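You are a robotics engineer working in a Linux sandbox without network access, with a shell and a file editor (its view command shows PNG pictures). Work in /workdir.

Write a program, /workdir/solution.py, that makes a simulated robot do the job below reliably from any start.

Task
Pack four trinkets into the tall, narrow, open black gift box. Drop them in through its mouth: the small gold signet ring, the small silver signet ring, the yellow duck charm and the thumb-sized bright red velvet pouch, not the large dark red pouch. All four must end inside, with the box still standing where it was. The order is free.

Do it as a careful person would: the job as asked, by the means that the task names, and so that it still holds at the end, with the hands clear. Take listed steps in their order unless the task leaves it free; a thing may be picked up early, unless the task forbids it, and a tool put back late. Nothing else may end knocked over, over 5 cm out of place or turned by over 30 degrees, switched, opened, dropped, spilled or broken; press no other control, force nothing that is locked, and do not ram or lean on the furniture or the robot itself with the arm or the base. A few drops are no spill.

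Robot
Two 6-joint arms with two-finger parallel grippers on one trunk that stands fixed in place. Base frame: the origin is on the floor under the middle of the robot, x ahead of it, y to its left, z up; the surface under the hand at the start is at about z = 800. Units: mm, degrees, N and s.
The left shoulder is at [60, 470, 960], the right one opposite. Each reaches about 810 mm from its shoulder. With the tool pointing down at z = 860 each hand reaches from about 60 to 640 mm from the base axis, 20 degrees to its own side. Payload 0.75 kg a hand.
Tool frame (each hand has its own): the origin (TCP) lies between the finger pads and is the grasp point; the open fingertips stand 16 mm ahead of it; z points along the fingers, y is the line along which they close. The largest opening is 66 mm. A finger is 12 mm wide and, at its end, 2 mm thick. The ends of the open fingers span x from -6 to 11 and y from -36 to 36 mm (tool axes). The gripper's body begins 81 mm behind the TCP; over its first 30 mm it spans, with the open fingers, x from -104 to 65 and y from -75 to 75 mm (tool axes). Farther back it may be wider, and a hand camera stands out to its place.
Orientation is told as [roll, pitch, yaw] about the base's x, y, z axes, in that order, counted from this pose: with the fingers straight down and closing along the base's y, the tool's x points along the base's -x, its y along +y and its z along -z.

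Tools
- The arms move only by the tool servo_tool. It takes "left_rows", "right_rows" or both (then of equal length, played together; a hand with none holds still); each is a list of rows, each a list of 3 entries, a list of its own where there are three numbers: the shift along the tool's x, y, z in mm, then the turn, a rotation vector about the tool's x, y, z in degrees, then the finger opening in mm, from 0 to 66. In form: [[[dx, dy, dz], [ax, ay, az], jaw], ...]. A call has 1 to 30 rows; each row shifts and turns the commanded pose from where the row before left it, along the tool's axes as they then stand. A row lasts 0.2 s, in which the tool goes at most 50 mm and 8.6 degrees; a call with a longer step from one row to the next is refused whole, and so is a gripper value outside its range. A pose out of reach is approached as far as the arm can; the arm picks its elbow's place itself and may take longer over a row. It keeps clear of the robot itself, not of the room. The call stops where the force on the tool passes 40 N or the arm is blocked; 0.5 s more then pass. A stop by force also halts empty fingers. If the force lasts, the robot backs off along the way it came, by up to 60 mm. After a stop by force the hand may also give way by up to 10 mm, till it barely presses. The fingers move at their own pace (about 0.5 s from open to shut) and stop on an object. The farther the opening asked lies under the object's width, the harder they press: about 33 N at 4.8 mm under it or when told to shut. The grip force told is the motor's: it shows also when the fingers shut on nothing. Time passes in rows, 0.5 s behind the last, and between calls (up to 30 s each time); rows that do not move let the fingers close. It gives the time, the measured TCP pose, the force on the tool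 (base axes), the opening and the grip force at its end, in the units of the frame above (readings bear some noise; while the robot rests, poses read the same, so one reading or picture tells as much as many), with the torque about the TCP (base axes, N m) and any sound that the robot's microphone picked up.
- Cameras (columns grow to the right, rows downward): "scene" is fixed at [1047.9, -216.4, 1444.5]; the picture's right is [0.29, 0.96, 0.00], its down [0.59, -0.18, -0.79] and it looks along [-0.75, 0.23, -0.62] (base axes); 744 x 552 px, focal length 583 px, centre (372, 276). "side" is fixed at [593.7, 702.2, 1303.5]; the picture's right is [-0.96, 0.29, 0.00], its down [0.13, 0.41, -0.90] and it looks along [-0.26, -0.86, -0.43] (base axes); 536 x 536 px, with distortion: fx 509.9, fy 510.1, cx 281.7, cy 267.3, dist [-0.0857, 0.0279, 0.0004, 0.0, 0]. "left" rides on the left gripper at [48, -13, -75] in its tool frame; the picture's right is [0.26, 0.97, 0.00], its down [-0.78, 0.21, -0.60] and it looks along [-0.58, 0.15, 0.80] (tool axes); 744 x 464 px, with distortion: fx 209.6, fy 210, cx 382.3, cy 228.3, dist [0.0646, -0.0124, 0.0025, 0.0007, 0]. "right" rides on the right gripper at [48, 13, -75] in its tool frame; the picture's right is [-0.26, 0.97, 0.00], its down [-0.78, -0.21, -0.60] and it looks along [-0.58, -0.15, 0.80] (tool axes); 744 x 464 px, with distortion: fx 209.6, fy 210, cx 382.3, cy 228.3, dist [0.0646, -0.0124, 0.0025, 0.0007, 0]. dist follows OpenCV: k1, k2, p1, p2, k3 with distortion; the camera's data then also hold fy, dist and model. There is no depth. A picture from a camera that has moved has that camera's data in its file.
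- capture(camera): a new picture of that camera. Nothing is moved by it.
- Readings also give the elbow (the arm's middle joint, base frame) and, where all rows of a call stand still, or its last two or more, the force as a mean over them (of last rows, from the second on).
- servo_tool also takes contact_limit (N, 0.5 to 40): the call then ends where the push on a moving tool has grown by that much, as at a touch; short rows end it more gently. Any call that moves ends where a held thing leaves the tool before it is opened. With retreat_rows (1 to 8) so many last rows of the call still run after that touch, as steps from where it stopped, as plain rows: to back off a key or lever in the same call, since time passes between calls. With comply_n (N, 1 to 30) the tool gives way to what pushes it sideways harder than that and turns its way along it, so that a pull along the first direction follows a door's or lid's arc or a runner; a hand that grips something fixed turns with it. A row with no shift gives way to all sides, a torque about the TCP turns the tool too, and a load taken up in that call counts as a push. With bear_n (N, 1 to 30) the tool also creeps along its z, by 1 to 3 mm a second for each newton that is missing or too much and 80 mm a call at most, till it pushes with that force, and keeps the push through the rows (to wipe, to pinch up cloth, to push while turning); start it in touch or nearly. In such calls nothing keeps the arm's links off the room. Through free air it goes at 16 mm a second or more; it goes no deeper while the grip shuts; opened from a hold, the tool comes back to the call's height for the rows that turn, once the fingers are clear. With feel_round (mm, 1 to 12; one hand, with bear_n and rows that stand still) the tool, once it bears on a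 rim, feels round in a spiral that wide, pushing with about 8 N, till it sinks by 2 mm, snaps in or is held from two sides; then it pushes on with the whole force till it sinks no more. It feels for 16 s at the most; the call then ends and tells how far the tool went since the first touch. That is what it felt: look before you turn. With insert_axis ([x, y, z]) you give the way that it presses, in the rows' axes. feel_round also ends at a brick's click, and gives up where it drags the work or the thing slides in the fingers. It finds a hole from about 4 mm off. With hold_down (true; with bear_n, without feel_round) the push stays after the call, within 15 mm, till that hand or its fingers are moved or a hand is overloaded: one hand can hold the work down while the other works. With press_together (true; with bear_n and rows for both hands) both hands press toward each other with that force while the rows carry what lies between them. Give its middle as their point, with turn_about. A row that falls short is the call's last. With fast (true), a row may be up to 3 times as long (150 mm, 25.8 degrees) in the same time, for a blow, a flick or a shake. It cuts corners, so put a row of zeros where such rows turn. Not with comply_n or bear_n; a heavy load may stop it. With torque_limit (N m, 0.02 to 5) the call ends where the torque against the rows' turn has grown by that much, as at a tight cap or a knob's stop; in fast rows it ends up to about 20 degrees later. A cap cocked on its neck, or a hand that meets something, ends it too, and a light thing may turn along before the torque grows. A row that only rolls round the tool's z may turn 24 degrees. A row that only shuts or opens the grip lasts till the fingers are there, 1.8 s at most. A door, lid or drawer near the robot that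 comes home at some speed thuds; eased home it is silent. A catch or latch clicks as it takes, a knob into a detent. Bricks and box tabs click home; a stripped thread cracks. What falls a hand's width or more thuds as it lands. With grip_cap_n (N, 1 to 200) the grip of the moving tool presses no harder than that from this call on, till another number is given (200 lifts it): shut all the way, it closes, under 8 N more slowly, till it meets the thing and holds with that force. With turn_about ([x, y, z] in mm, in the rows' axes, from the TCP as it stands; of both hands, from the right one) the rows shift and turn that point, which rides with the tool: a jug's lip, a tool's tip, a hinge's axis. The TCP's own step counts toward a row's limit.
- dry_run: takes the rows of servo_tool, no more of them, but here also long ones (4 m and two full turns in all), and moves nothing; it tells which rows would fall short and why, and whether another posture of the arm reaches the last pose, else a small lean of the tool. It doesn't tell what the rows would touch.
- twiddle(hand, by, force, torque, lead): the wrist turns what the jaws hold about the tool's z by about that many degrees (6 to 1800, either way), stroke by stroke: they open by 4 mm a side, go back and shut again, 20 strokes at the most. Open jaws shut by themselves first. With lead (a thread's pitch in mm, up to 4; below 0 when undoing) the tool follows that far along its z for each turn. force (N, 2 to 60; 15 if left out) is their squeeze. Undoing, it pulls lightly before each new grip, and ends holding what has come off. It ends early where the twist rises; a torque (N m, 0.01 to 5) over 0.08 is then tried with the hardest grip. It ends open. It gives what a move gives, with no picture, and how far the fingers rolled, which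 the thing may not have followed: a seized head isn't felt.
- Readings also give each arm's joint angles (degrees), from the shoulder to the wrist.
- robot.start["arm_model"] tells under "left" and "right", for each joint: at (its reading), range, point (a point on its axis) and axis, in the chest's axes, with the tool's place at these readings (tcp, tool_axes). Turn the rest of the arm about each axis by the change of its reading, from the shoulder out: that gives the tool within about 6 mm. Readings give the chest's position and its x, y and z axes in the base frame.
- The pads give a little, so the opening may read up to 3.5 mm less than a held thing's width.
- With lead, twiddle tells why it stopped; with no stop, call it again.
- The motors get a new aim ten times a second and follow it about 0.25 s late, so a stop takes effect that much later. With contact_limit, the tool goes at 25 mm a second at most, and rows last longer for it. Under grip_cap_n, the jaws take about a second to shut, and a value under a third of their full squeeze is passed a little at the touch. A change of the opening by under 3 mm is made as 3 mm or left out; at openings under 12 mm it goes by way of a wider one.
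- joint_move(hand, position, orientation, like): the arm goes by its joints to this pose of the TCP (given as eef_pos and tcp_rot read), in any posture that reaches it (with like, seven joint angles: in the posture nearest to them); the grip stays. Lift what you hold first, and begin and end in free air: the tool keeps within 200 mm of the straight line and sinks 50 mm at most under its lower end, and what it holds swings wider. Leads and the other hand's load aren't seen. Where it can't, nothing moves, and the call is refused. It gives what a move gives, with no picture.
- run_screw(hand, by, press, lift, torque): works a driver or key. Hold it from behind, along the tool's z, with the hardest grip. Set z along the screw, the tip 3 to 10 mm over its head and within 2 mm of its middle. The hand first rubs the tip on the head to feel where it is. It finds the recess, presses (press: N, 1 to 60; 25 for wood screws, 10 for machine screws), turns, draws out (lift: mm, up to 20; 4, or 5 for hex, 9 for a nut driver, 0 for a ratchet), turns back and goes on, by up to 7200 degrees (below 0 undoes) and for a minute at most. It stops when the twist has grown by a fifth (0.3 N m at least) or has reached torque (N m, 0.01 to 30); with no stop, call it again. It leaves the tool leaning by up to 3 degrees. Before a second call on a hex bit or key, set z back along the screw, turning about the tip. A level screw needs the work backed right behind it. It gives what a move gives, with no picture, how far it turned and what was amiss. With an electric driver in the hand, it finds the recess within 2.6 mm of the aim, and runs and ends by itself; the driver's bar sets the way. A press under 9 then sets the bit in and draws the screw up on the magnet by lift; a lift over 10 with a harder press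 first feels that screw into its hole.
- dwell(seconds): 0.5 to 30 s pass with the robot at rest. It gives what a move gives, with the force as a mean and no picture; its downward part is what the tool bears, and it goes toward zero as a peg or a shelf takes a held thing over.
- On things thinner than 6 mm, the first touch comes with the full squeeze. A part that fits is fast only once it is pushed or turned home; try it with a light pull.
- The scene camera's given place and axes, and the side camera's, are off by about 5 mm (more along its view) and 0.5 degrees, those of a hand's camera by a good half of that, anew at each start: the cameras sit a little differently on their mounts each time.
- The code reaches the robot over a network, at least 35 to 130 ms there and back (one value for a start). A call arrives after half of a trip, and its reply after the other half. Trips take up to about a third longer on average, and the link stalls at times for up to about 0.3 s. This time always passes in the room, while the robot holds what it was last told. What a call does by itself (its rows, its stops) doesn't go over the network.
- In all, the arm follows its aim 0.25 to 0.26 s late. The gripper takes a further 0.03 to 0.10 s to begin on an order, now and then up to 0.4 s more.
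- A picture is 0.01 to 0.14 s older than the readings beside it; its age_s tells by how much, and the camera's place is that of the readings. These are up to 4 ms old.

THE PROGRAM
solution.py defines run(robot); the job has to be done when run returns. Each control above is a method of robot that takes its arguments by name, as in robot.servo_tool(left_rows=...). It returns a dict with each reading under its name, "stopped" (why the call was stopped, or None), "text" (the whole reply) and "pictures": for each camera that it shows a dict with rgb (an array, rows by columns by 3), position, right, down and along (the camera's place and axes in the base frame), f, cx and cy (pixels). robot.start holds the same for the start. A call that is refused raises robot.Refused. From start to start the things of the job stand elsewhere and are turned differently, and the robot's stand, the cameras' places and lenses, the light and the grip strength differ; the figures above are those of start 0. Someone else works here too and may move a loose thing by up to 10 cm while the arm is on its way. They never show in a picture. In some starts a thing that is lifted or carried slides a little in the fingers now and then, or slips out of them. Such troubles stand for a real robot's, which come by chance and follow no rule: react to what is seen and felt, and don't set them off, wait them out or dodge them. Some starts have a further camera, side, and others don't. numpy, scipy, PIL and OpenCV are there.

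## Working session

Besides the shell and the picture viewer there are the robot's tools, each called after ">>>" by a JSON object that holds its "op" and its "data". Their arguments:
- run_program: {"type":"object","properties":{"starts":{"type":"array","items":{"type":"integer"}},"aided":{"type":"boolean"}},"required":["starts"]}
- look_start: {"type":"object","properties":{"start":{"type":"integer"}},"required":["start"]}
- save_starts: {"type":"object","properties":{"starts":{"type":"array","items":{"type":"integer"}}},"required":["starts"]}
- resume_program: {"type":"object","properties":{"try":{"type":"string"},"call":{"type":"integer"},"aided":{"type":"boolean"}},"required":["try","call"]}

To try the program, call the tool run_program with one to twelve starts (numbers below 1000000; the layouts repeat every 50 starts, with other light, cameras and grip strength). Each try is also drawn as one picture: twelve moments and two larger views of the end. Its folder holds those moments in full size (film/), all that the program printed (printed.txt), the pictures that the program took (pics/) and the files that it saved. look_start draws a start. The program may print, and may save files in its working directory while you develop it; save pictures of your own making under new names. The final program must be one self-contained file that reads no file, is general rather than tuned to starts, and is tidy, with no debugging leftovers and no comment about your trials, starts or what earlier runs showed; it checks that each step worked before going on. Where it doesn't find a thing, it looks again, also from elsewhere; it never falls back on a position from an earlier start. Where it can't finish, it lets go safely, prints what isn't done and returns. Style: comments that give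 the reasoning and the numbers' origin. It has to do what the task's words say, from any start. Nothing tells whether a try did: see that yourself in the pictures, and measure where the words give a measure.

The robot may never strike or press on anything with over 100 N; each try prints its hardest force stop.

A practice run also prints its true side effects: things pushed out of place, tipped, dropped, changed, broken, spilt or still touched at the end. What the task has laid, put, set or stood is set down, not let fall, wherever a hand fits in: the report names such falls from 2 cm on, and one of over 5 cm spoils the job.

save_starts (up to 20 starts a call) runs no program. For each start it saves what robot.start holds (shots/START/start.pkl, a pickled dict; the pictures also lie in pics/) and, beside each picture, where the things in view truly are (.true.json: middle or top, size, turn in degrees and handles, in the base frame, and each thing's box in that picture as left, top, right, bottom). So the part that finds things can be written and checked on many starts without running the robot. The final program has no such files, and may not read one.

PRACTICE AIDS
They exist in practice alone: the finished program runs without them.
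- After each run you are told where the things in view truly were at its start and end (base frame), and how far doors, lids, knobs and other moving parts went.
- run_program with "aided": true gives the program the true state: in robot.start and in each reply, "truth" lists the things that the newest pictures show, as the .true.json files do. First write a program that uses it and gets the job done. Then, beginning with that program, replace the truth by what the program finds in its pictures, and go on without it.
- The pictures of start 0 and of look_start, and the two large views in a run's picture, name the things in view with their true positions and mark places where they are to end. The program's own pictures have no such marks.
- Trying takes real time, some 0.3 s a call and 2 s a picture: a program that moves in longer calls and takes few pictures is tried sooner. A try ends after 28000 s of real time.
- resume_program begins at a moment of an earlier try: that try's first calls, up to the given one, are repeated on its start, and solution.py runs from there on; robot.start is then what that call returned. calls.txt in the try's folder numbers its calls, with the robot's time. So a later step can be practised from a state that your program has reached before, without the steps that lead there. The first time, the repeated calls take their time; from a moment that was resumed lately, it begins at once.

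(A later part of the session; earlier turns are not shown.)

```bash
cd /workdir; cat parts/p7_plan.py parts/p8_job.py; cat dev/hooks.py; cat tools/asm.py tools/ed.py
```

```text
# ---------------------------------------------------------------- choosing poses

def hand_axes(yaw, lean):
    """Fingers level with each other, leaning from straight down toward yaw, away from the camera."""
    return turn([0, 0, yaw]) @ turn([0, -lean, 0]) @ np.diag([-1.0, 1.0, -1.0])


def block(*spans):
    """Points on the faces of a block, 13 mm apart at most."""
    grid = np.stack(np.meshgrid(*(np.linspace(a, b, int((b - a) / 13) + 2) for a, b in spans)), -1)
    grid = grid.reshape(-1, 3)
    return grid[((grid == grid.min(0)) | (grid == grid.max(0))).any(1)]


# Rail, hand camera, the housing opposite it, and wrist, in tool axes.
BODY = np.concatenate([block((-30, 36), (-75, 75), (-110, -81)), block((36, 65), (-25, 25), (-110, -72)),
                       block((-104, -30), (-25, 25), (-140, -97)), block((-35, 35), (-35, 35), (-200, -110))])
# The face of a fingertip.
PAD = np.array([[2.6 + across * (4.6 + 0.34 * back), 0, 16 - back]
                for back in np.arange(0.0, 25.0) for across in np.linspace(-1, 1, 11)])
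ORIENTATIONS = [(lean, hand_axes(yaw, lean)) for yaw in range(-180, 180, 10) for lean in range(-45, 60, 4)]


def finger_points(opening):
    sections = np.concatenate([finger_outline(opening, side) for side in (-1, 1)], axis=1)
    return np.concatenate([np.linspace(a, b, 11 if i == 0 else 3).reshape(-1, 3)
                           for i, (a, b) in enumerate(zip(sections, sections[1:]))])


def lowest_tip(place, axes):
    return place[2] + (PAD @ axes[2]).min()


def way_out(axes):
    """The way in and out, per mm of height. It leans half as much as the hand, which keeps its end in view."""
    return (UP - axes[:, 2]) / (1 - axes[2, 2])


def grip_place(kind, spot, axes, height=0.0):
    """The TCP for a grip, or height above it on the way in.

    The part of the pads that is level with the thing's widest girth is centred on it.
    """
    pad = PAD @ axes.T
    table = pad[:, 2].min() - TIP_LIFT[kind]
    level = pad[abs(pad[:, 2] - table - GIRTH[kind]) < 2.5].mean(0)
    return np.array([spot[0] - level[0], spot[1] - level[1], TABLE - table]) + way_out(axes) * height


def drop_place(box, load, axes, height):
    """The TCP that has the load (tool axes) over the box's middle, the tips height above the rim."""
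    return np.r_[(box[:3] - axes @ load)[:2], TABLE + BOX_HEIGHT + height - (PAD @ axes.T)[:, 2].min()]


def off_box(box, points, hollow):
    """Distance of points from the box, or from its 2 mm walls."""
    local = abs((points - box[:3]) @ turn([0, 0, box[3]]))
    outside = np.linalg.norm(np.maximum(local[..., :2] - BOX_HALF, 0), axis=-1)
    inside = np.maximum(BOX_HALF - 2 - local[..., :2].max(-1), 0) * hollow
    return np.hypot(outside + inside, np.maximum(points[..., 2] - TABLE - BOX_HEIGHT, 0))


def strain(joints):
    """Cost of a posture: infinite near the joints' ends, and rising as the arm stretches."""
    _, shoulder, elbow, roll, wrist, spin = joints
    if not (-25 < shoulder < 76 and 26 < elbow < 135 and abs(roll) < 100 and 14 < wrist < 118 and abs(spin) < 165):
        return np.inf
    return (max(0, 45 - elbow) / 12) ** 2 + (max(0, 30 - wrist) / 12) ** 2 + (roll / 60) ** 2 + (spin / 110) ** 2


def cheapest(options, extra):
    """The (cost, option) that is cheapest once the costly extra(option) is added."""
    best = np.inf, None
    for cost, option in sorted(options, key=lambda pair: pair[0]):
        if cost >= best[0]:
            break
        cost += extra(option)
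        if cost < best[0]:
            best = cost, option
    return best


def plan_grip(arm, kind, spot, box, clutter, across=lambda axes: 0.0):
    """(cost, axes) of the best grip at spot; across(axes) adds a cost of the closing line's own."""
    hand = np.concatenate([finger_points(JAW[kind]), BODY])

    def crowding(axes):
        places = np.array([grip_place(kind, spot, axes, height) for height in (0, 25, 50)])
        points = places[:, None] + hand @ axes.T
        room, above = off_box(box, points, False).min(), points[0, -len(BODY):, 2].min() - TABLE
        if room < 5 or above < 8 or strain(arm.solve(grip_place(kind, spot, axes, HOVER), axes)) == np.inf:
            return np.inf
        return (max(0, 22 - room) / 5) ** 2 + (max(0, 20 - clutter(points).min()) / 5) ** 2 + (max(0, 25 - above) / 8) ** 2

    return cheapest([(strain(arm.solve(grip_place(kind, spot, axes), axes)) + (lean / 25) ** 2 + across(axes), axes)
                     for lean, axes in ORIENTATIONS], crowding)


def plan_view(arm, spot):
    """(place, axes) from which the hand camera sees spot clear of the fingers, 230 mm away; or None."""
    toward = spot - arm.links.shoulder
    for lean in range(10, 60, 5):
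        axes = hand_axes(np.degrees(np.arctan2(toward[1], toward[0])), lean)
        place = np.r_[spot[:2], TABLE] - axes @ [30, 0, 150]
        place[2] = max(place[2], TABLE + HOVER + 10)
        if strain(arm.solve(place, axes)) < np.inf:
            return place, axes
    return None


def plan_drop(arm, box, load, gripped):
    """(cost, axes) of the best pose over the box; it keeps the load about as level as it was gripped."""
    def overhead(axes):
        return 0 if strain(arm.solve(drop_place(box, load, axes, OVER_RIM), axes)) < np.inf else np.inf

    return cheapest([(strain(arm.solve(drop_place(box, load, axes, 0), axes)) + (lean / 30) ** 2
                      + 2 * np.sum((axes[2] - gripped[2]) ** 2), axes) for lean, axes in ORIENTATIONS], overhead)


# ---------------------------------------------------------------- the job

class Job:
    """Finds, picks and drops one trinket after another, and tries again where a step fails."""

    TRIES = 10

    def __init__(self, robot):
        self.robot, self.world = robot, World(robot)
        self.arms = list(self.world.arms.values())
        for camera in self.world.fixed + list(HANDS):
            self.world.look(camera, robot.start["pictures"][camera])

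    @property
    def box(self):
        return self.world.belief["box"]

    def other(self, arm):
        return next(each for each in self.arms if each is not arm)

    def open_work(self):
        return [thing for thing in self.world.trinkets if thing.state != "packed" and thing.tries < self.TRIES]

    def pack(self):
        self.attempt(self.overview)
        while self.open_work():
            # What is in a hand comes first, what is lost last.
            thing = min(self.open_work(), key=lambda each: (each.state != "held", each.state == "lost", each.tries))
            thing.tries += 1
            self.attempt(self.deliver, thing)
            if thing.state == "held":
                self.attempt(self.check_hold, thing)
            for arm in self.arms:
                self.attempt(self.rise, arm)
            if thing.state == "held" and thing.tries >= self.TRIES:
                self.attempt(self.set_down, thing, thing.left_at, thing.gripped)
                self.attempt(self.rise, thing.arm)
            if not self.open_work():
                # This clears the hands away, and would show anything that has missed the mouth.
                self.attempt(self.overview)

    def attempt(self, step, *arguments):
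        try:
            step(*arguments)
        except (Setback, self.robot.Refused, np.linalg.LinAlgError) as setback:
            print(f"Setback: {setback}")

    def overview(self):
        """Takes both arms out of the way and looks with every camera."""
        for arm in sorted(self.arms, key=lambda arm: -arm.pose()[0][1] * arm.side):
            arm.park()
        for camera in self.world.fixed + list(HANDS):
            self.world.look(camera)

    def rise(self, arm):
        """Back up the way in, to the height at which the hand passes over everything near."""
        place, axes = arm.pose()
        missing = TABLE + HOVER - lowest_tip(place, axes)
        if missing > 25:
            arm.go(place + way_out(axes) * missing, axes, 15)
        if not arm.holds():
            arm.jaw = 66.0

    def search(self, thing):
        """Looks for a lost thing from afar, then with a hand camera over one place after another."""
        world = self.world
        self.overview()
        places = [np.array([x, y, TABLE]) for x in (290, 450, 600) for y in (-280, -95, 95, 280)]
        if thing.left_at is not None:
            places = sorted(places + [thing.left_at], key=lambda place: apart(place, thing.left_at))
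        for place in places:
            if thing.state != "lost":
                return
            arm = min(self.arms, key=lambda arm: apart(arm.links.shoulder, place))
            pose = plan_view(arm, place)
            if pose:
                self.other(arm).park()
                arm.go(*pose)
                world.look(arm.hand)
        if thing.state != "lost":
            return
        if thing.over_mouth:
            print(f"The {thing.name} left the fingers over the box and is not on the bench, so it counts as inside.")
            thing.state = "packed"
            return
        # What was ruled out from near gets another chance; a search in vain counts as several tries.
        world.phantoms.clear()
        thing.tries += 3
        raise Setback(f"the {thing.name} is nowhere to be seen")

    def deliver(self, thing):
        for wanted in (self.world.box, thing):
            if wanted.state == "lost":
                self.search(wanted)
        if thing.state == "lying":
            self.pick(thing)
        if thing.state == "held":
            self.rise(thing.arm)
            self.check_hold(thing)
            self.other(thing.arm).park()
            direct, relayed = self.ways_to_box(thing.arm, thing.load, thing.gripped)
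            if direct <= relayed:
                self.drop(thing)
            else:
                self.set_down(thing, *self.relay_spot(thing))

    def ways_to_box(self, arm, load, gripped):
        """The costs of the drop by this arm, and by way of the bench and the other arm."""
        return (plan_drop(arm, self.box, load, gripped)[0],
                plan_drop(self.other(arm), self.box, load, gripped)[0] + RELAY_COST)

    def choose(self, thing):
        """(arm, grip axes) of the easiest way to bring the thing into the box."""
        spot = self.world.spot(thing)
        clutter = self.world.clutter(spot, self.world.latest.values())
        ways = []
        for arm in self.arms:
            cost, axes = plan_grip(arm, thing.kind, spot, self.box, clutter)
            if axes is not None:
                load = (spot - grip_place(thing.kind, spot, axes)) @ axes
                ways.append((cost + min(self.ways_to_box(arm, load, axes)), arm, axes))
        if not ways:
            self.world.lose(thing, spot)
            raise Setback(f"no arm can grip the {thing.name} where it lies")
        return min(ways, key=lambda way: way[0])[1:]

    def descend(self, arm, target, axes, stations, check):
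        """Down a line, target(height), with check(height) at each station; goes on only when in line."""
        for height, leeway in stations:
            for _ in range(4):
                arm.ease(target(height), axes)
                check(height)
                place = arm.pose()[0]
                above = place[2] - target(0)[2]
                if apart(place, target(above)) < leeway and above < height + 2 * leeway:
                    break
            else:
                raise Setback(f"the {arm.hand} hand does not get in line")

    def pick(self, thing):
        """Ends with the thing in the fingers, still on the bench."""
        world, kind = self.world, thing.kind
        arm, axes = self.choose(thing)
        views, spot, merits = list(world.latest.values()), world.spot(thing), [0.0]

        def target(height):
            return grip_place(kind, world.spot(thing), axes, height)

        def check(height):
            views.append(world.look(arm.hand))
            if apart(world.spot(thing), spot) > 10 + height / 4:
                raise Setback(f"the {thing.name} has been moved")
            if thing.seen_in is views[-1]:
                merits.append(thing.sighting.merit)
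            elif height < HOVER and world.looks_bare(views[-1], thing):
                world.lose(thing, spot)
                raise Setback(f"the {thing.name} is gone from its place")
            # The hand goes no lower over a look-alike, which might be as tall as a jar.
            if height < HOVER and max(merits) < 0.7 * SURE[kind] and len(thing.witnesses) < 2:
                world.lose(thing, spot)
                world.phantoms.append((kind, spot))
                raise Setback(f"from near, that is not the {thing.name}")

        self.other(arm).park()
        arm.jaw = JAW[kind]
        arm.go(target(HOVER), axes)
        check(HOVER)
        spot, stretch = world.spot(thing), thing.sighting.stretch
        # What has toppled is best gripped across its length.
        _, axes = plan_grip(arm, kind, spot, self.box, world.clutter(spot, views),
                            lambda axes: (stretch @ axes[:, 1] / 8) ** 2)
        if axes is None:
            raise Setback(f"no room to grip the {thing.name}")
        arm.go(target(HOVER - 20), axes)
        self.descend(arm, target, axes, ((100, 6), (50, 4)), check)
        for last in (False, False, True):
            self.descend(arm, target, axes, ((14, 2.5),), check)
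            # A ring's band is only 4 mm high, so the fingertips go right down on the bench.
            self.sink(arm, target, axes, -10 if kind == "ring" else 0)
            check(0)
            # Shutting centres the thing between the fingers, but not across their 9 mm width.
            if last or abs((arm.pose()[0] - target(0)) @ np.cross(axes[:, 1], UP)) < 3:
                break
            arm.go(target(25), axes, 10)
        arm.set_jaw(0)
        if not arm.holds():
            arm.set_jaw(JAW[kind])
            raise Setback(f"the fingers missed the {thing.name}")
        place, turned = arm.pose()
        thing.state, thing.arm, thing.gripped, thing.left_at = "held", arm, axes, world.spot(thing)
        thing.load = (thing.left_at - place) @ turned * [1, 0, 1]

    def sink(self, arm, target, axes, deepest):
        """Down to the height deepest in steps of 2.5 mm, or till the fingertips rest on the bench.

        They do when they stay 3 mm behind, a push of 2 to 5 N; where the bench is not
        expected yet it takes 6 mm, since a sticking joint lags too.
        """
        arm.go(target(8), axes, 5)
        tip = lowest_tip(*arm.pose())
        for height in np.arange(5.0, deepest - 1, -2.5):
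            arm.go(target(height), axes, 5, learn=False)
            before, tip = tip, lowest_tip(*arm.pose())
            lag = tip - lowest_tip(target(height), axes)
            if before - tip < 1 and lag > np.clip(tip - TABLE + 1, 3, 6):
                self.world.touched_bench(arm)
                return

    def check_hold(self, thing):
        if not thing.arm.holds():
            place = thing.arm.pose()[0]
            self.world.lose(thing, place)
            thing.over_mouth = apart(place, self.box) < 70 and place[2] > TABLE + BOX_HEIGHT
            raise Setback(f"the {thing.name} slipped out of the fingers")

    def drop(self, thing):
        world, arm = self.world, thing.arm
        _, axes = plan_drop(arm, self.box, thing.load, thing.gripped)
        if axes is None:
            raise Setback("the box is out of reach")
        box, views = self.box, []

        def target(height):
            return drop_place(self.box, thing.load, axes, height)

        def check(height):
            self.check_hold(thing)
            views.append(world.look(arm.hand))
            if apart(self.box, box) > 25:
                raise Setback("the box has been moved")
            if world.box.seen_in is not views[-1] and height < OVER_RIM:
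                if world.looks_bare(views[-1], world.box) or not any(world.box.seen_in is view for view in views):
                    world.lose(world.box, box[:3])
                    raise Setback("the box is not under the hand")

        arm.go(target(OVER_RIM), axes, 20)
        check(OVER_RIM)
        # The tips go 2 mm into the mouth; a leaning finger would meet the rim, so it stays higher.
        self.descend(arm, target, axes, ((25, 4), (8 * abs(axes[2, 0]) - 2, 4)), check)
        arm.set_jaw(arm.opening + 10)
        thing.state, thing.over_mouth = "packed", True
        arm.go(target(OVER_RIM), axes, 12)
        world.look(arm.hand)

    def relay_spot(self, thing):
        """(spot, axes) to stand the thing on bare bench, as upright as it was, for the other arm."""
        world, arm = self.world, thing.arm
        middle = np.array([420.0, 0.0, thing.left_at[2]])
        clutter = world.clutter(middle, world.latest.values(), spare=0)
        spots = [middle + [x, y, 0] for x in range(-140, 141, 20) for y in range(-140, 141, 20)]
        neighbours = [world.spot(each) for each in [world.box] + world.trinkets if each.state == "lying"]
        spots = [spot for spot in spots if all(apart(spot, near) > 100 for near in neighbours)
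                 and clutter(spot[None] * [1, 1, 0] + (TABLE + 10) * UP)[0] > 45]
        for spot in sorted(spots, key=lambda spot: apart(spot, middle))[:40]:
            cost, axes = plan_grip(arm, thing.kind, spot, self.box, clutter,
                                   lambda axes: 0 if np.allclose(axes[2], thing.gripped[2]) else np.inf)
            if cost + plan_grip(self.other(arm), thing.kind, spot, self.box, clutter)[0] < RELAY_COST:
                return spot, axes
        raise Setback(f"no free place to hand the {thing.name} over")

    def set_down(self, thing, spot, axes):
        arm = thing.arm

        def target(height):
            return grip_place(thing.kind, spot, axes, height)

        arm.go(target(HOVER), axes, 20)
        for height in (100, 50, 14):
            self.check_hold(thing)
            self.world.look(arm.hand)
            arm.ease(target(height), axes)
        self.sink(arm, target, axes, -2.5)
        arm.set_jaw(JAW[thing.kind])
        self.world.adopt(thing, spot)
        thing.over_mouth = False


def run(robot):
    job = Job(robot)
    job.pack()
    missing = [thing.name for thing in job.world.trinkets if thing.state != "packed"]
    print("Not in the box: " + ", ".join(missing) if missing else "All four trinkets are in the box.")


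# ======== development hooks (not part of the final file)
import pickle as _pk, time as _time
np.set_printoptions(precision=1, suppress=True, linewidth=220)
_KIND={'signet ring':'ring','duck charm':'duck','velvet bead pouch':'pouch','tall gift box':'box'}
_LOG=[]; _EV=[]; _N=[0]
_TXT=[]; _P=print
def _print(*a): _TXT.append(' '.join(map(str,a)))
def print(*a): _print('>>',*a); _P(*a)
class _Spy:
    def __init__(s, robot): s._r=robot; s.start=robot.start; s.Refused=robot.Refused; s.truth=robot.start.get('truth')
    def __getattr__(s, name):
        f=getattr(s._r,name)
        def call(**k):
            r=f(**k); _N[0]+=1
            e={a:b for a,b in r.items() if a!='pictures'}
            e['pictures']={c:{a:b for a,b in p.items() if a!='rgb'} for c,p in (r.get('pictures') or {}).items()}
            _LOG.append((name,k,e))
            if r.get('truth'): s.truth=r['truth']
            if name!='capture':
                extra=[l for l in r['text'].split('\n') if not l.startswith(('left','right','chest','clock','truth'))]
                if r.get('stopped') or extra: print('   !!',_N[0],name,r.get('stopped'),extra)
            return r
        return call
_look=World.look
def _look2(w,camera,picture=None):
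    _EV.append(('look',_N[0],camera,{h:(a.jaw,a.opening) for h,a in w.arms.items()},{t.name:t.state for t in w.trinkets},w.robot.truth))
    t0=_time.process_time(); v=_look(w,camera,picture); s=''
    for t in [w.box]+w.trinkets:
        if t.seen_in is v:
            s+=f' {t.name.replace(" ring","")}{w.belief[t.name][:2]}'
            tr=[x for x in (w.robot.truth or []) if _KIND.get(x['name'])==t.kind]
            if tr: s+='e%.1f'%min(apart(x['centre'],w.spot(t)) for x in tr)
    _print(f' look {_N[0]:3d} {camera:5s} {_time.process_time()-t0:.1f}s',s)
    return v
World.look=_look2
_go=Arm.go
def _go2(a,place,axes,*r,**k):
    q0=a.joints.copy(); ok=_go(a,place,axes,*r,**k); _EV.append(('go',_N[0],a.hand,q0,a.joints.copy(),a.aim.copy(),a.way.copy(),ok)); p,R=a.pose(); e=_LOG[-1][2]
    _print(f' go   {_N[0]:3d} {a.hand:5s} to',place,'err',p-place,'tip %.1f'%((PAD@R.T)[:,2].min()+p[2]-800),'q',a.joints.round(),'sag',a.sag,'F',np.round(e[a.hand+'_wrist_force']),'op',a.opening)
    return ok
Arm.go=_go2
_sj=Arm.set_jaw
def _sj2(a,j):
    _sj(a,j); e=_LOG[-1][2]; p,R=a.pose(); _print(f' jaw  {_N[0]:3d} {a.hand} {j:.1f} ->',a.opening,e[a.hand+'_gripper_force'],'at',p,'t',e['clock'])
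Arm.set_jaw=_sj2
_pg=plan_grip
def plan_grip(arm,kind,*r,**k):
    t0=_time.process_time(); c,ax=_pg(arm,kind,*r,**k)
    _print(f' plan_grip {arm.hand} {kind} cost {c:.1f}', '' if ax is None else 'yaw %.0f lean %.0f'%(np.degrees(np.arctan2(-ax[0,1],ax[1,1])),np.degrees(np.arcsin(-ax[2,0]))),f'{_time.process_time()-t0:.1f}s'); return c,ax
_pd=plan_drop
def plan_drop(arm,*r,**k):
    c,ax=_pd(arm,*r,**k)
    _print(f' plan_drop {arm.hand} cost {c:.1f}', '' if ax is None else 'yaw %.0f lean %.0f'%(np.degrees(np.arctan2(-ax[0,1],ax[1,1])),np.degrees(np.arcsin(-ax[2,0])))); return c,ax
_run=run
def run(robot):
    try: _run(_Spy(robot))
    finally:
        open('trace.txt','w').write('\n'.join(_TXT))
        st={a:b for a,b in robot.start.items()}
        _pk.dump((st,_LOG,_EV),open('log.pkl','wb'))
import glob,types,sys
def source(dev=False): return ''.join(open(f).read() for f in sorted(glob.glob('/workdir/parts/p*.py')))+(open('/workdir/dev/hooks.py').read() if dev else '')
def module(dev=False):
    open('/tmp/sol_asm.py','w').write(source(dev))
    m=types.ModuleType('sol'); m.__file__='/tmp/sol_asm.py'; exec(compile(source(dev),'/tmp/sol_asm.py','exec'),m.__dict__); return m
if __name__=='__main__': open('/workdir/solution.py','w').write(source('dev' in sys.argv))
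def sub(p,*pairs):
    p='/workdir/'+p; s=open(p).read()
    for a,b in pairs:
        assert s.count(a)==1,(p,a,s.count(a)); s=s.replace(a,b)
    open(p,'w').write(s)
```

```bash
cd /workdir; cat tools/t_start.py tools/t_end.py; time python3 tools/t_start.py 2>&1 | tail -45; python3 tools/asm.py dev; python3 -m pyflakes solution.py 2>&1 | head
```

```text
import sys,time,pickle,glob,json; sys.path[:0]=['/workdir/tools']
import numpy as np, asm; S=asm.module()
np.set_printoptions(precision=1,suppress=True,linewidth=200)
KIND={'signet ring':'ring','duck charm':'duck','velvet bead pouch':'pouch','tall gift box':'box'}
def truth(s):
    th={}
    for f in glob.glob(f'/workdir/shots/{s}/pics/*.true.json'):
        for t in json.load(open(f))['things']:
            if t['name'] in KIND: th[tuple(t['centre'])]=t
    return list(th.values())
class R:
    def __init__(s,n): s.start=pickle.load(open(f'/workdir/shots/{n}/start.pkl','rb'))
if __name__=='__main__':
  for s in (map(int,sys.argv[1:]) if sys.argv[1:] else range(40)):
    t0=time.time(); j=S.Job(R(s)); w=j.world; T=truth(s); msg=''
    for t in [w.box]+w.trinkets:
        if t.state=='lost': msg+=f' {t.name} LOST'; continue
        msg+=' %s %.0f(%s)'%(t.name[:5],min(S.apart(x['centre'],w.spot(t)) for x in T if KIND[x['name']]==t.kind),t.seen_in.camera[:2])
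    print(s,'%.1fs'%(time.time()-t0),msg,w.belief['left'][:6],w.belief['right'][:6])
"""last true place of each trinket relative to the box, jumps on the bench, grip openings (aided runs)"""
import sys,glob,pickle,re; import numpy as np
N=('signet ring','duck charm','velvet bead pouch')
for pat in sys.argv[1:]:
  for run in sorted(glob.glob(f'/workdir/runs/{pat}_*')):
    st,L,EV=pickle.load(open(run+'/log.pkl','rb')); box=None; inside={n:0 for n in N}; out=[]; spots={}
    for i,(n,k,e) in enumerate([(0,0,st)]+L):
        T=e.get('truth') or []
        for t in T:
            if t['name']=='tall gift box': box=np.array(t['centre'])
        for nm in N:
            ts=[np.array(t['centre']) for t in T if t['name']==nm]
            inside[nm]=max(inside[nm],sum(np.hypot(*(c-box)[:2])<36 and c[2]<860 for c in ts))
            for c in ts:
                if c[2]<819 and np.hypot(*(c-box)[:2])>36 and all(np.linalg.norm(c-p)>12 for p in spots.setdefault(nm,[])):
                    spots[nm].append(c)
                    if i>8: out.append(f'{nm[:6]}@{i}{c.astype(int).tolist()}')
    tr=open(run+'/trace.txt').read()
    ops=re.findall(r'jaw +\d+ \w+ 0.0 -> ([\d.]+)',tr)
    F=max(np.linalg.norm(e[h+'_wrist_force']) for n,k,e in L for h in('left','right') if h+'_wrist_force' in e)
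    print(run[14:],'cams',len(st['pictures']),'seen inside',list(map(int,inside.values())),'open',' '.join(ops),'Fmax %.0f'%F,out,[l[12:] for l in tr.split('\n') if l.startswith('>> Setb')])
0 2.3s  box 1(ri) first 1(ri) secon 4(sc) duck 2(le) pouch 3(ri) [ 0.4 -0.1  0.3  1.5  1.1 -0.9] [ 1.2  0.  -0.2 -3.1 -0.4 -5.4]
1 2.3s  box 3(ri) first 2(le) secon 4(ri) duck 4(le) pouch 2(ri) [-0.6 -0.  -0.2  1.2 -0.  -1.8] [-0.2 -0.6 -0.8  2.7 -1.   3.4]
2 1.9s  box 4(le) first 3(le) secon 2(ri) duck 4(le) pouch 1(ri) [ 0.2 -0.3  0.1  2.4  0.9 -2. ] [ 0.6 -0.7 -0.9 -1.6 -0.6  0.4]
3 1.9s  box 3(ri) first 3(le) secon 2(ri) duck 2(le) pouch 2(ri) [ 0.2 -0.3 -0.1 -1.6 -0.2 -1.4] [ 0.5 -0.2 -0.  -0.1  0.5 -1.7]
4 1.9s  box 3(ri) first 1(si) secon 2(ri) duck 2(le) pouch 4(ri) [ 0.1  0.  -0.  -1.8  0.1  0.3] [ 0.3 -0.1 -0.5 -0.7 -0.8 -1.2]
5 2.0s  box 0(ri) first 2(si) secon 1(le) duck 3(le) pouch 1(ri) [-0.4 -0.2 -0.2  0.8  0.2  1.9] [ 1.  -0.5 -0.8 -0.2 -1.2 -3.1]
6 2.0s  box 3(ri) first 4(ri) secon 5(si) duck 4(le) pouch 2(ri) [-0.1  0.   0.  -0.4  0.   0.1] [-0.2 -0.1  0.1  0.9  0.5  1.2]
7 1.9s  box 5(ri) first 5(ri) secon 4(ri) duck 4(le) pouch 5(ri) [ 1.1 -0.4  0.  -2.9  1.  -1.4] [ 0.2 -0.4  0.2 -1.3 -0.3 -0.8]
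8 1.9s  box 6(si) first 5(ri) secon 7(ri) duck 4(le) pouch 6(ri) [-0.2 -0.3 -0.1 -3.1  0.4  0.9] [-0.3 -0.3  0.  -0.9  0.6  2.9]
9 1.9s  box 2(le) first 2(ri) secon 3(ri) duck 2(le) pouch 3(ri) [-0.7 -0.3 -0.4  0.2 -0.2  1.9] [ 0.5 -0.  -0.5 -3.8 -0.7 -1.2]
10 2.1s  box 7(ri) first 7(ri) secon 6(ri) duck 6(le) pouch 7(ri) [ 0.4 -0.1  0.4 -0.8  1.6 -0.9] [-0.1 -0.5 -0.3 -0.1  0.8  2.5]
11 2.0s  box 4(le) first 5(ri) secon 4(ri) duck 3(le) pouch 3(ri) [-0.  -0.2 -0.1 -1.3  0.7  2. ] [ 0.6  0.1 -0.3 -2.  -0.4 -0.2]
12 1.9s  box 3(ri) first 3(le) secon 3(ri) duck 2(le) pouch 3(ri) [ 0.3 -0.5 -0.2 -1.5  0.9 -3. ] [-0.1 -0.4 -0.1  2.2 -0.   0.4]
13 1.9s  box 4(le) first 4(le) secon 5(le) duck 5(le) pouch 4(ri) [ 0.2 -0.3  0.1 -1.4  1.3  1.4] [ 0.1  0.1  0.1  0.7  0.1 -0.1]
14 1.8s  box 2(ri) first 2(ri) secon 4(ri) duck 3(le) pouch 1(ri) [ 0.2  0.1  0.2 -0.6  0.1 -1.1] [ 0.2 -0.5 -0.4  1.3 -0.6 -2.1]
15 1.9s  box 2(le) first 2(ri) secon 2(ri) duck 1(le) pouch 4(ri) [ 0.1 -0.2 -0.2 -1.9 -0.2 -1.5] [ 0.3  0.1  0.2  0.4  0.5 -0.2]
16 2.0s  box 5(ri) first 2(ri) secon 4(le) duck 4(le) pouch 5(ri) [-0.2 -0.2 -0.5  0.5 -1.  -1.1] [-0.4 -0.2  0.2 -1.6  1.2  1.1]
17 1.9s  box 2(le) first 2(ri) secon 3(si) duck 1(le) pouch 1(ri) [-0.4 -0.3 -0.2  1.   0.2  0.6] [ 0.2 -0.3 -0.7  0.3 -1.1 -0. ]
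18 1.8s  box 3(le) first 6(ri) secon 5(ri) duck 4(le) pouch 3(ri) [ 1.7 -0.7 -0.2 -5.4  0.8 -3.4] [ 0.4  0.3  0.2 -2.4  0.2 -0.9]
19 1.9s  box 3(si) first 2(le) secon 4(ri) duck 2(si) pouch 5(ri) [ 1.  -0.3 -0.  -0.9 -0.1 -3. ] [-0.2 -0.4 -0.3 -1.4  0.4  0.8]
20 2.1s  box 2(ri) first 3(ri) secon 3(ri) duck 2(le) pouch 3(ri) [-0.1 -0.2 -0.1  1.1  0.5 -0.5] [ 1.1  0.2 -0.1 -3.  -0.5 -4.2]
21 2.2s  box 4(ri) first 2(le) secon 2(ri) duck 2(le) pouch 6(ri) [ 0.3 -0.5 -0.4 -3.3 -0.1 -0.1] [ 0.3 -0.3 -0.   0.4  0.5 -1.8]
22 1.8s  box 3(ri) first 3(ri) secon 3(ri) duck 3(le) pouch 5(ri) [ 0.8 -0.1  0.2  1.7  1.1 -0.8] [ 1.1 -0.1 -0.3 -4.7 -0.5 -3.1]
23 1.8s  box 5(ri) first 4(ri) secon 6(ri) duck 5(le) pouch 4(ri) [-0.5  0.  -0.2  2.2  0.1  0.8] [-0.1 -0.6 -0.3  3.1 -0.3 -3.3]
24 1.9s  box 2(si) first 4(le) secon 2(ri) duck 2(le) pouch 2(ri) [-0.4  0.2  0.3 -0.4  0.6  1.8] [ 0.3  0.1  0.2  1.2  0.4 -0.5]
25 2.0s  box 3(ri) first 3(ri) secon 2(le) duck 2(le) pouch 2(ri) [ 0.4 -0.3 -0.1 -1.   0.6  1.3] [-0.3 -0.3  0.1  2.9  1.9 -3.8]
26 1.9s  box 4(ri) first 7(le) secon 2(si) duck 5(le) pouch 3(si) [ 0.1 -0.2 -0.4  2.2  0.1 -0.1] [-0.2 -0.1  0.1  0.1  0.5  0.7]
27 2.0s  box 3(ri) first 3(ri) secon 4(ri) duck 3(le) pouch 1(ri) [-0.6  0.1  0.2  1.7  0.5  2.2] [-0.4 -0.5 -0.2  1.6 -0.2  2.6]
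28 1.9s  box 2(le) first 2(ri) secon 1(ri) duck 5(le) pouch 2(ri) [-0.7 -0.4 -0.4  0.1 -0.3  2.9] [-0.2 -0.3 -0.1  1.2  0.5 -2.7]
29 1.9s  box 0(ri) first 2(si) secon 1(ri) duck 1(le) pouch 1(ri) [ 0.2 -0.4  0.2 -5.6  1.  -2.4] [ 0.2 -0.1  0.  -0.7  0.5 -0.8]
30 1.8s  box 3(ri) first 4(ri) secon 6(ri) duck 3(le) pouch 3(ri) [-0.5 -0.  -0.4  2.5 -1.2 -1.6] [-0.2 -0.3 -0.5  3.4 -1.3 -3.9]
31 2.0s  box 1(ri) first 2(ri) secon 2(ri) duck 2(le) pouch 3(ri) [-0.4 -0.2 -0.2 -0.1 -0.3 -1.6] [-0.1 -0.3 -0.4  2.4 -0.3  1.3]
32 1.9s  box 2(si) first 4(ri) secon 1(sc) duck 2(le) pouch 4(ri) [-0.3 -0.3 -0.4 -1.7 -0.2  0.2] [ 0.2  0.1  0.5 -0.4  1.5 -2.6]
33 2.0s  box 2(ri) first 3(ri) secon 3(ri) duck 3(le) pouch 2(ri) [-0.1 -0.3 -0.   0.   1.1  0.5] [-0.7 -0.3  0.3  0.9  0.9 -0.9]
34 1.9s  box 6(ri) first 7(le) secon 6(ri) duck 5(le) pouch 5(si) [-0.7  0.2  0.   0.8 -0.   0.7] [-0.5 -0.1  0.5 -3.1  1.5 -0.7]
35 1.7s  box 3(ri) first 1(ri) secon 5(ri) duck 3(le) pouch 5(ri) [ 0.3 -0.3 -0.6  1.9 -0.8 -0.5] [-0.3 -0.3  0.2  0.   0.5  3.5]
36 1.7s  box 1(ri) first 1(ri) secon 0(si) duck 1(le) pouch 1(ri) [ 0.3  0.   0.2 -0.8 -0.2 -1.9] [-0.6 -0.6 -0.3  4.1 -0.3  1.3]
37 1.8s  box 5(ri) first 8(si) secon 6(si) duck 4(le) pouch 5(ri) [-0.1  0.1  0.3 -0.8  0.3 -0.1] [ 0.2  0.1  0.2 -0.4  0.5 -0.9]
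38 1.8s  box 5(ri) first 7(ri) secon 7(ri) duck 5(le) pouch 5(le) [-1.1 -0.2 -0.4  2.3 -0.2  1. ] [-0.3 -0.4  0.   2.6  1.  -3.6]
39 1.8s  box 2(ri) first 4(le) secon 2(ri) duck 4(le) pouch 3(ri) [-0.1 -0.  -0.2  0.4 -1.4 -0.7] [ 0.4  0.1 -0.4  1.6 -1.2  1.4]
python3.13: No module named pyflakes
real	1m17.867s
user	1m13.225s
sys	0m2.156s
```

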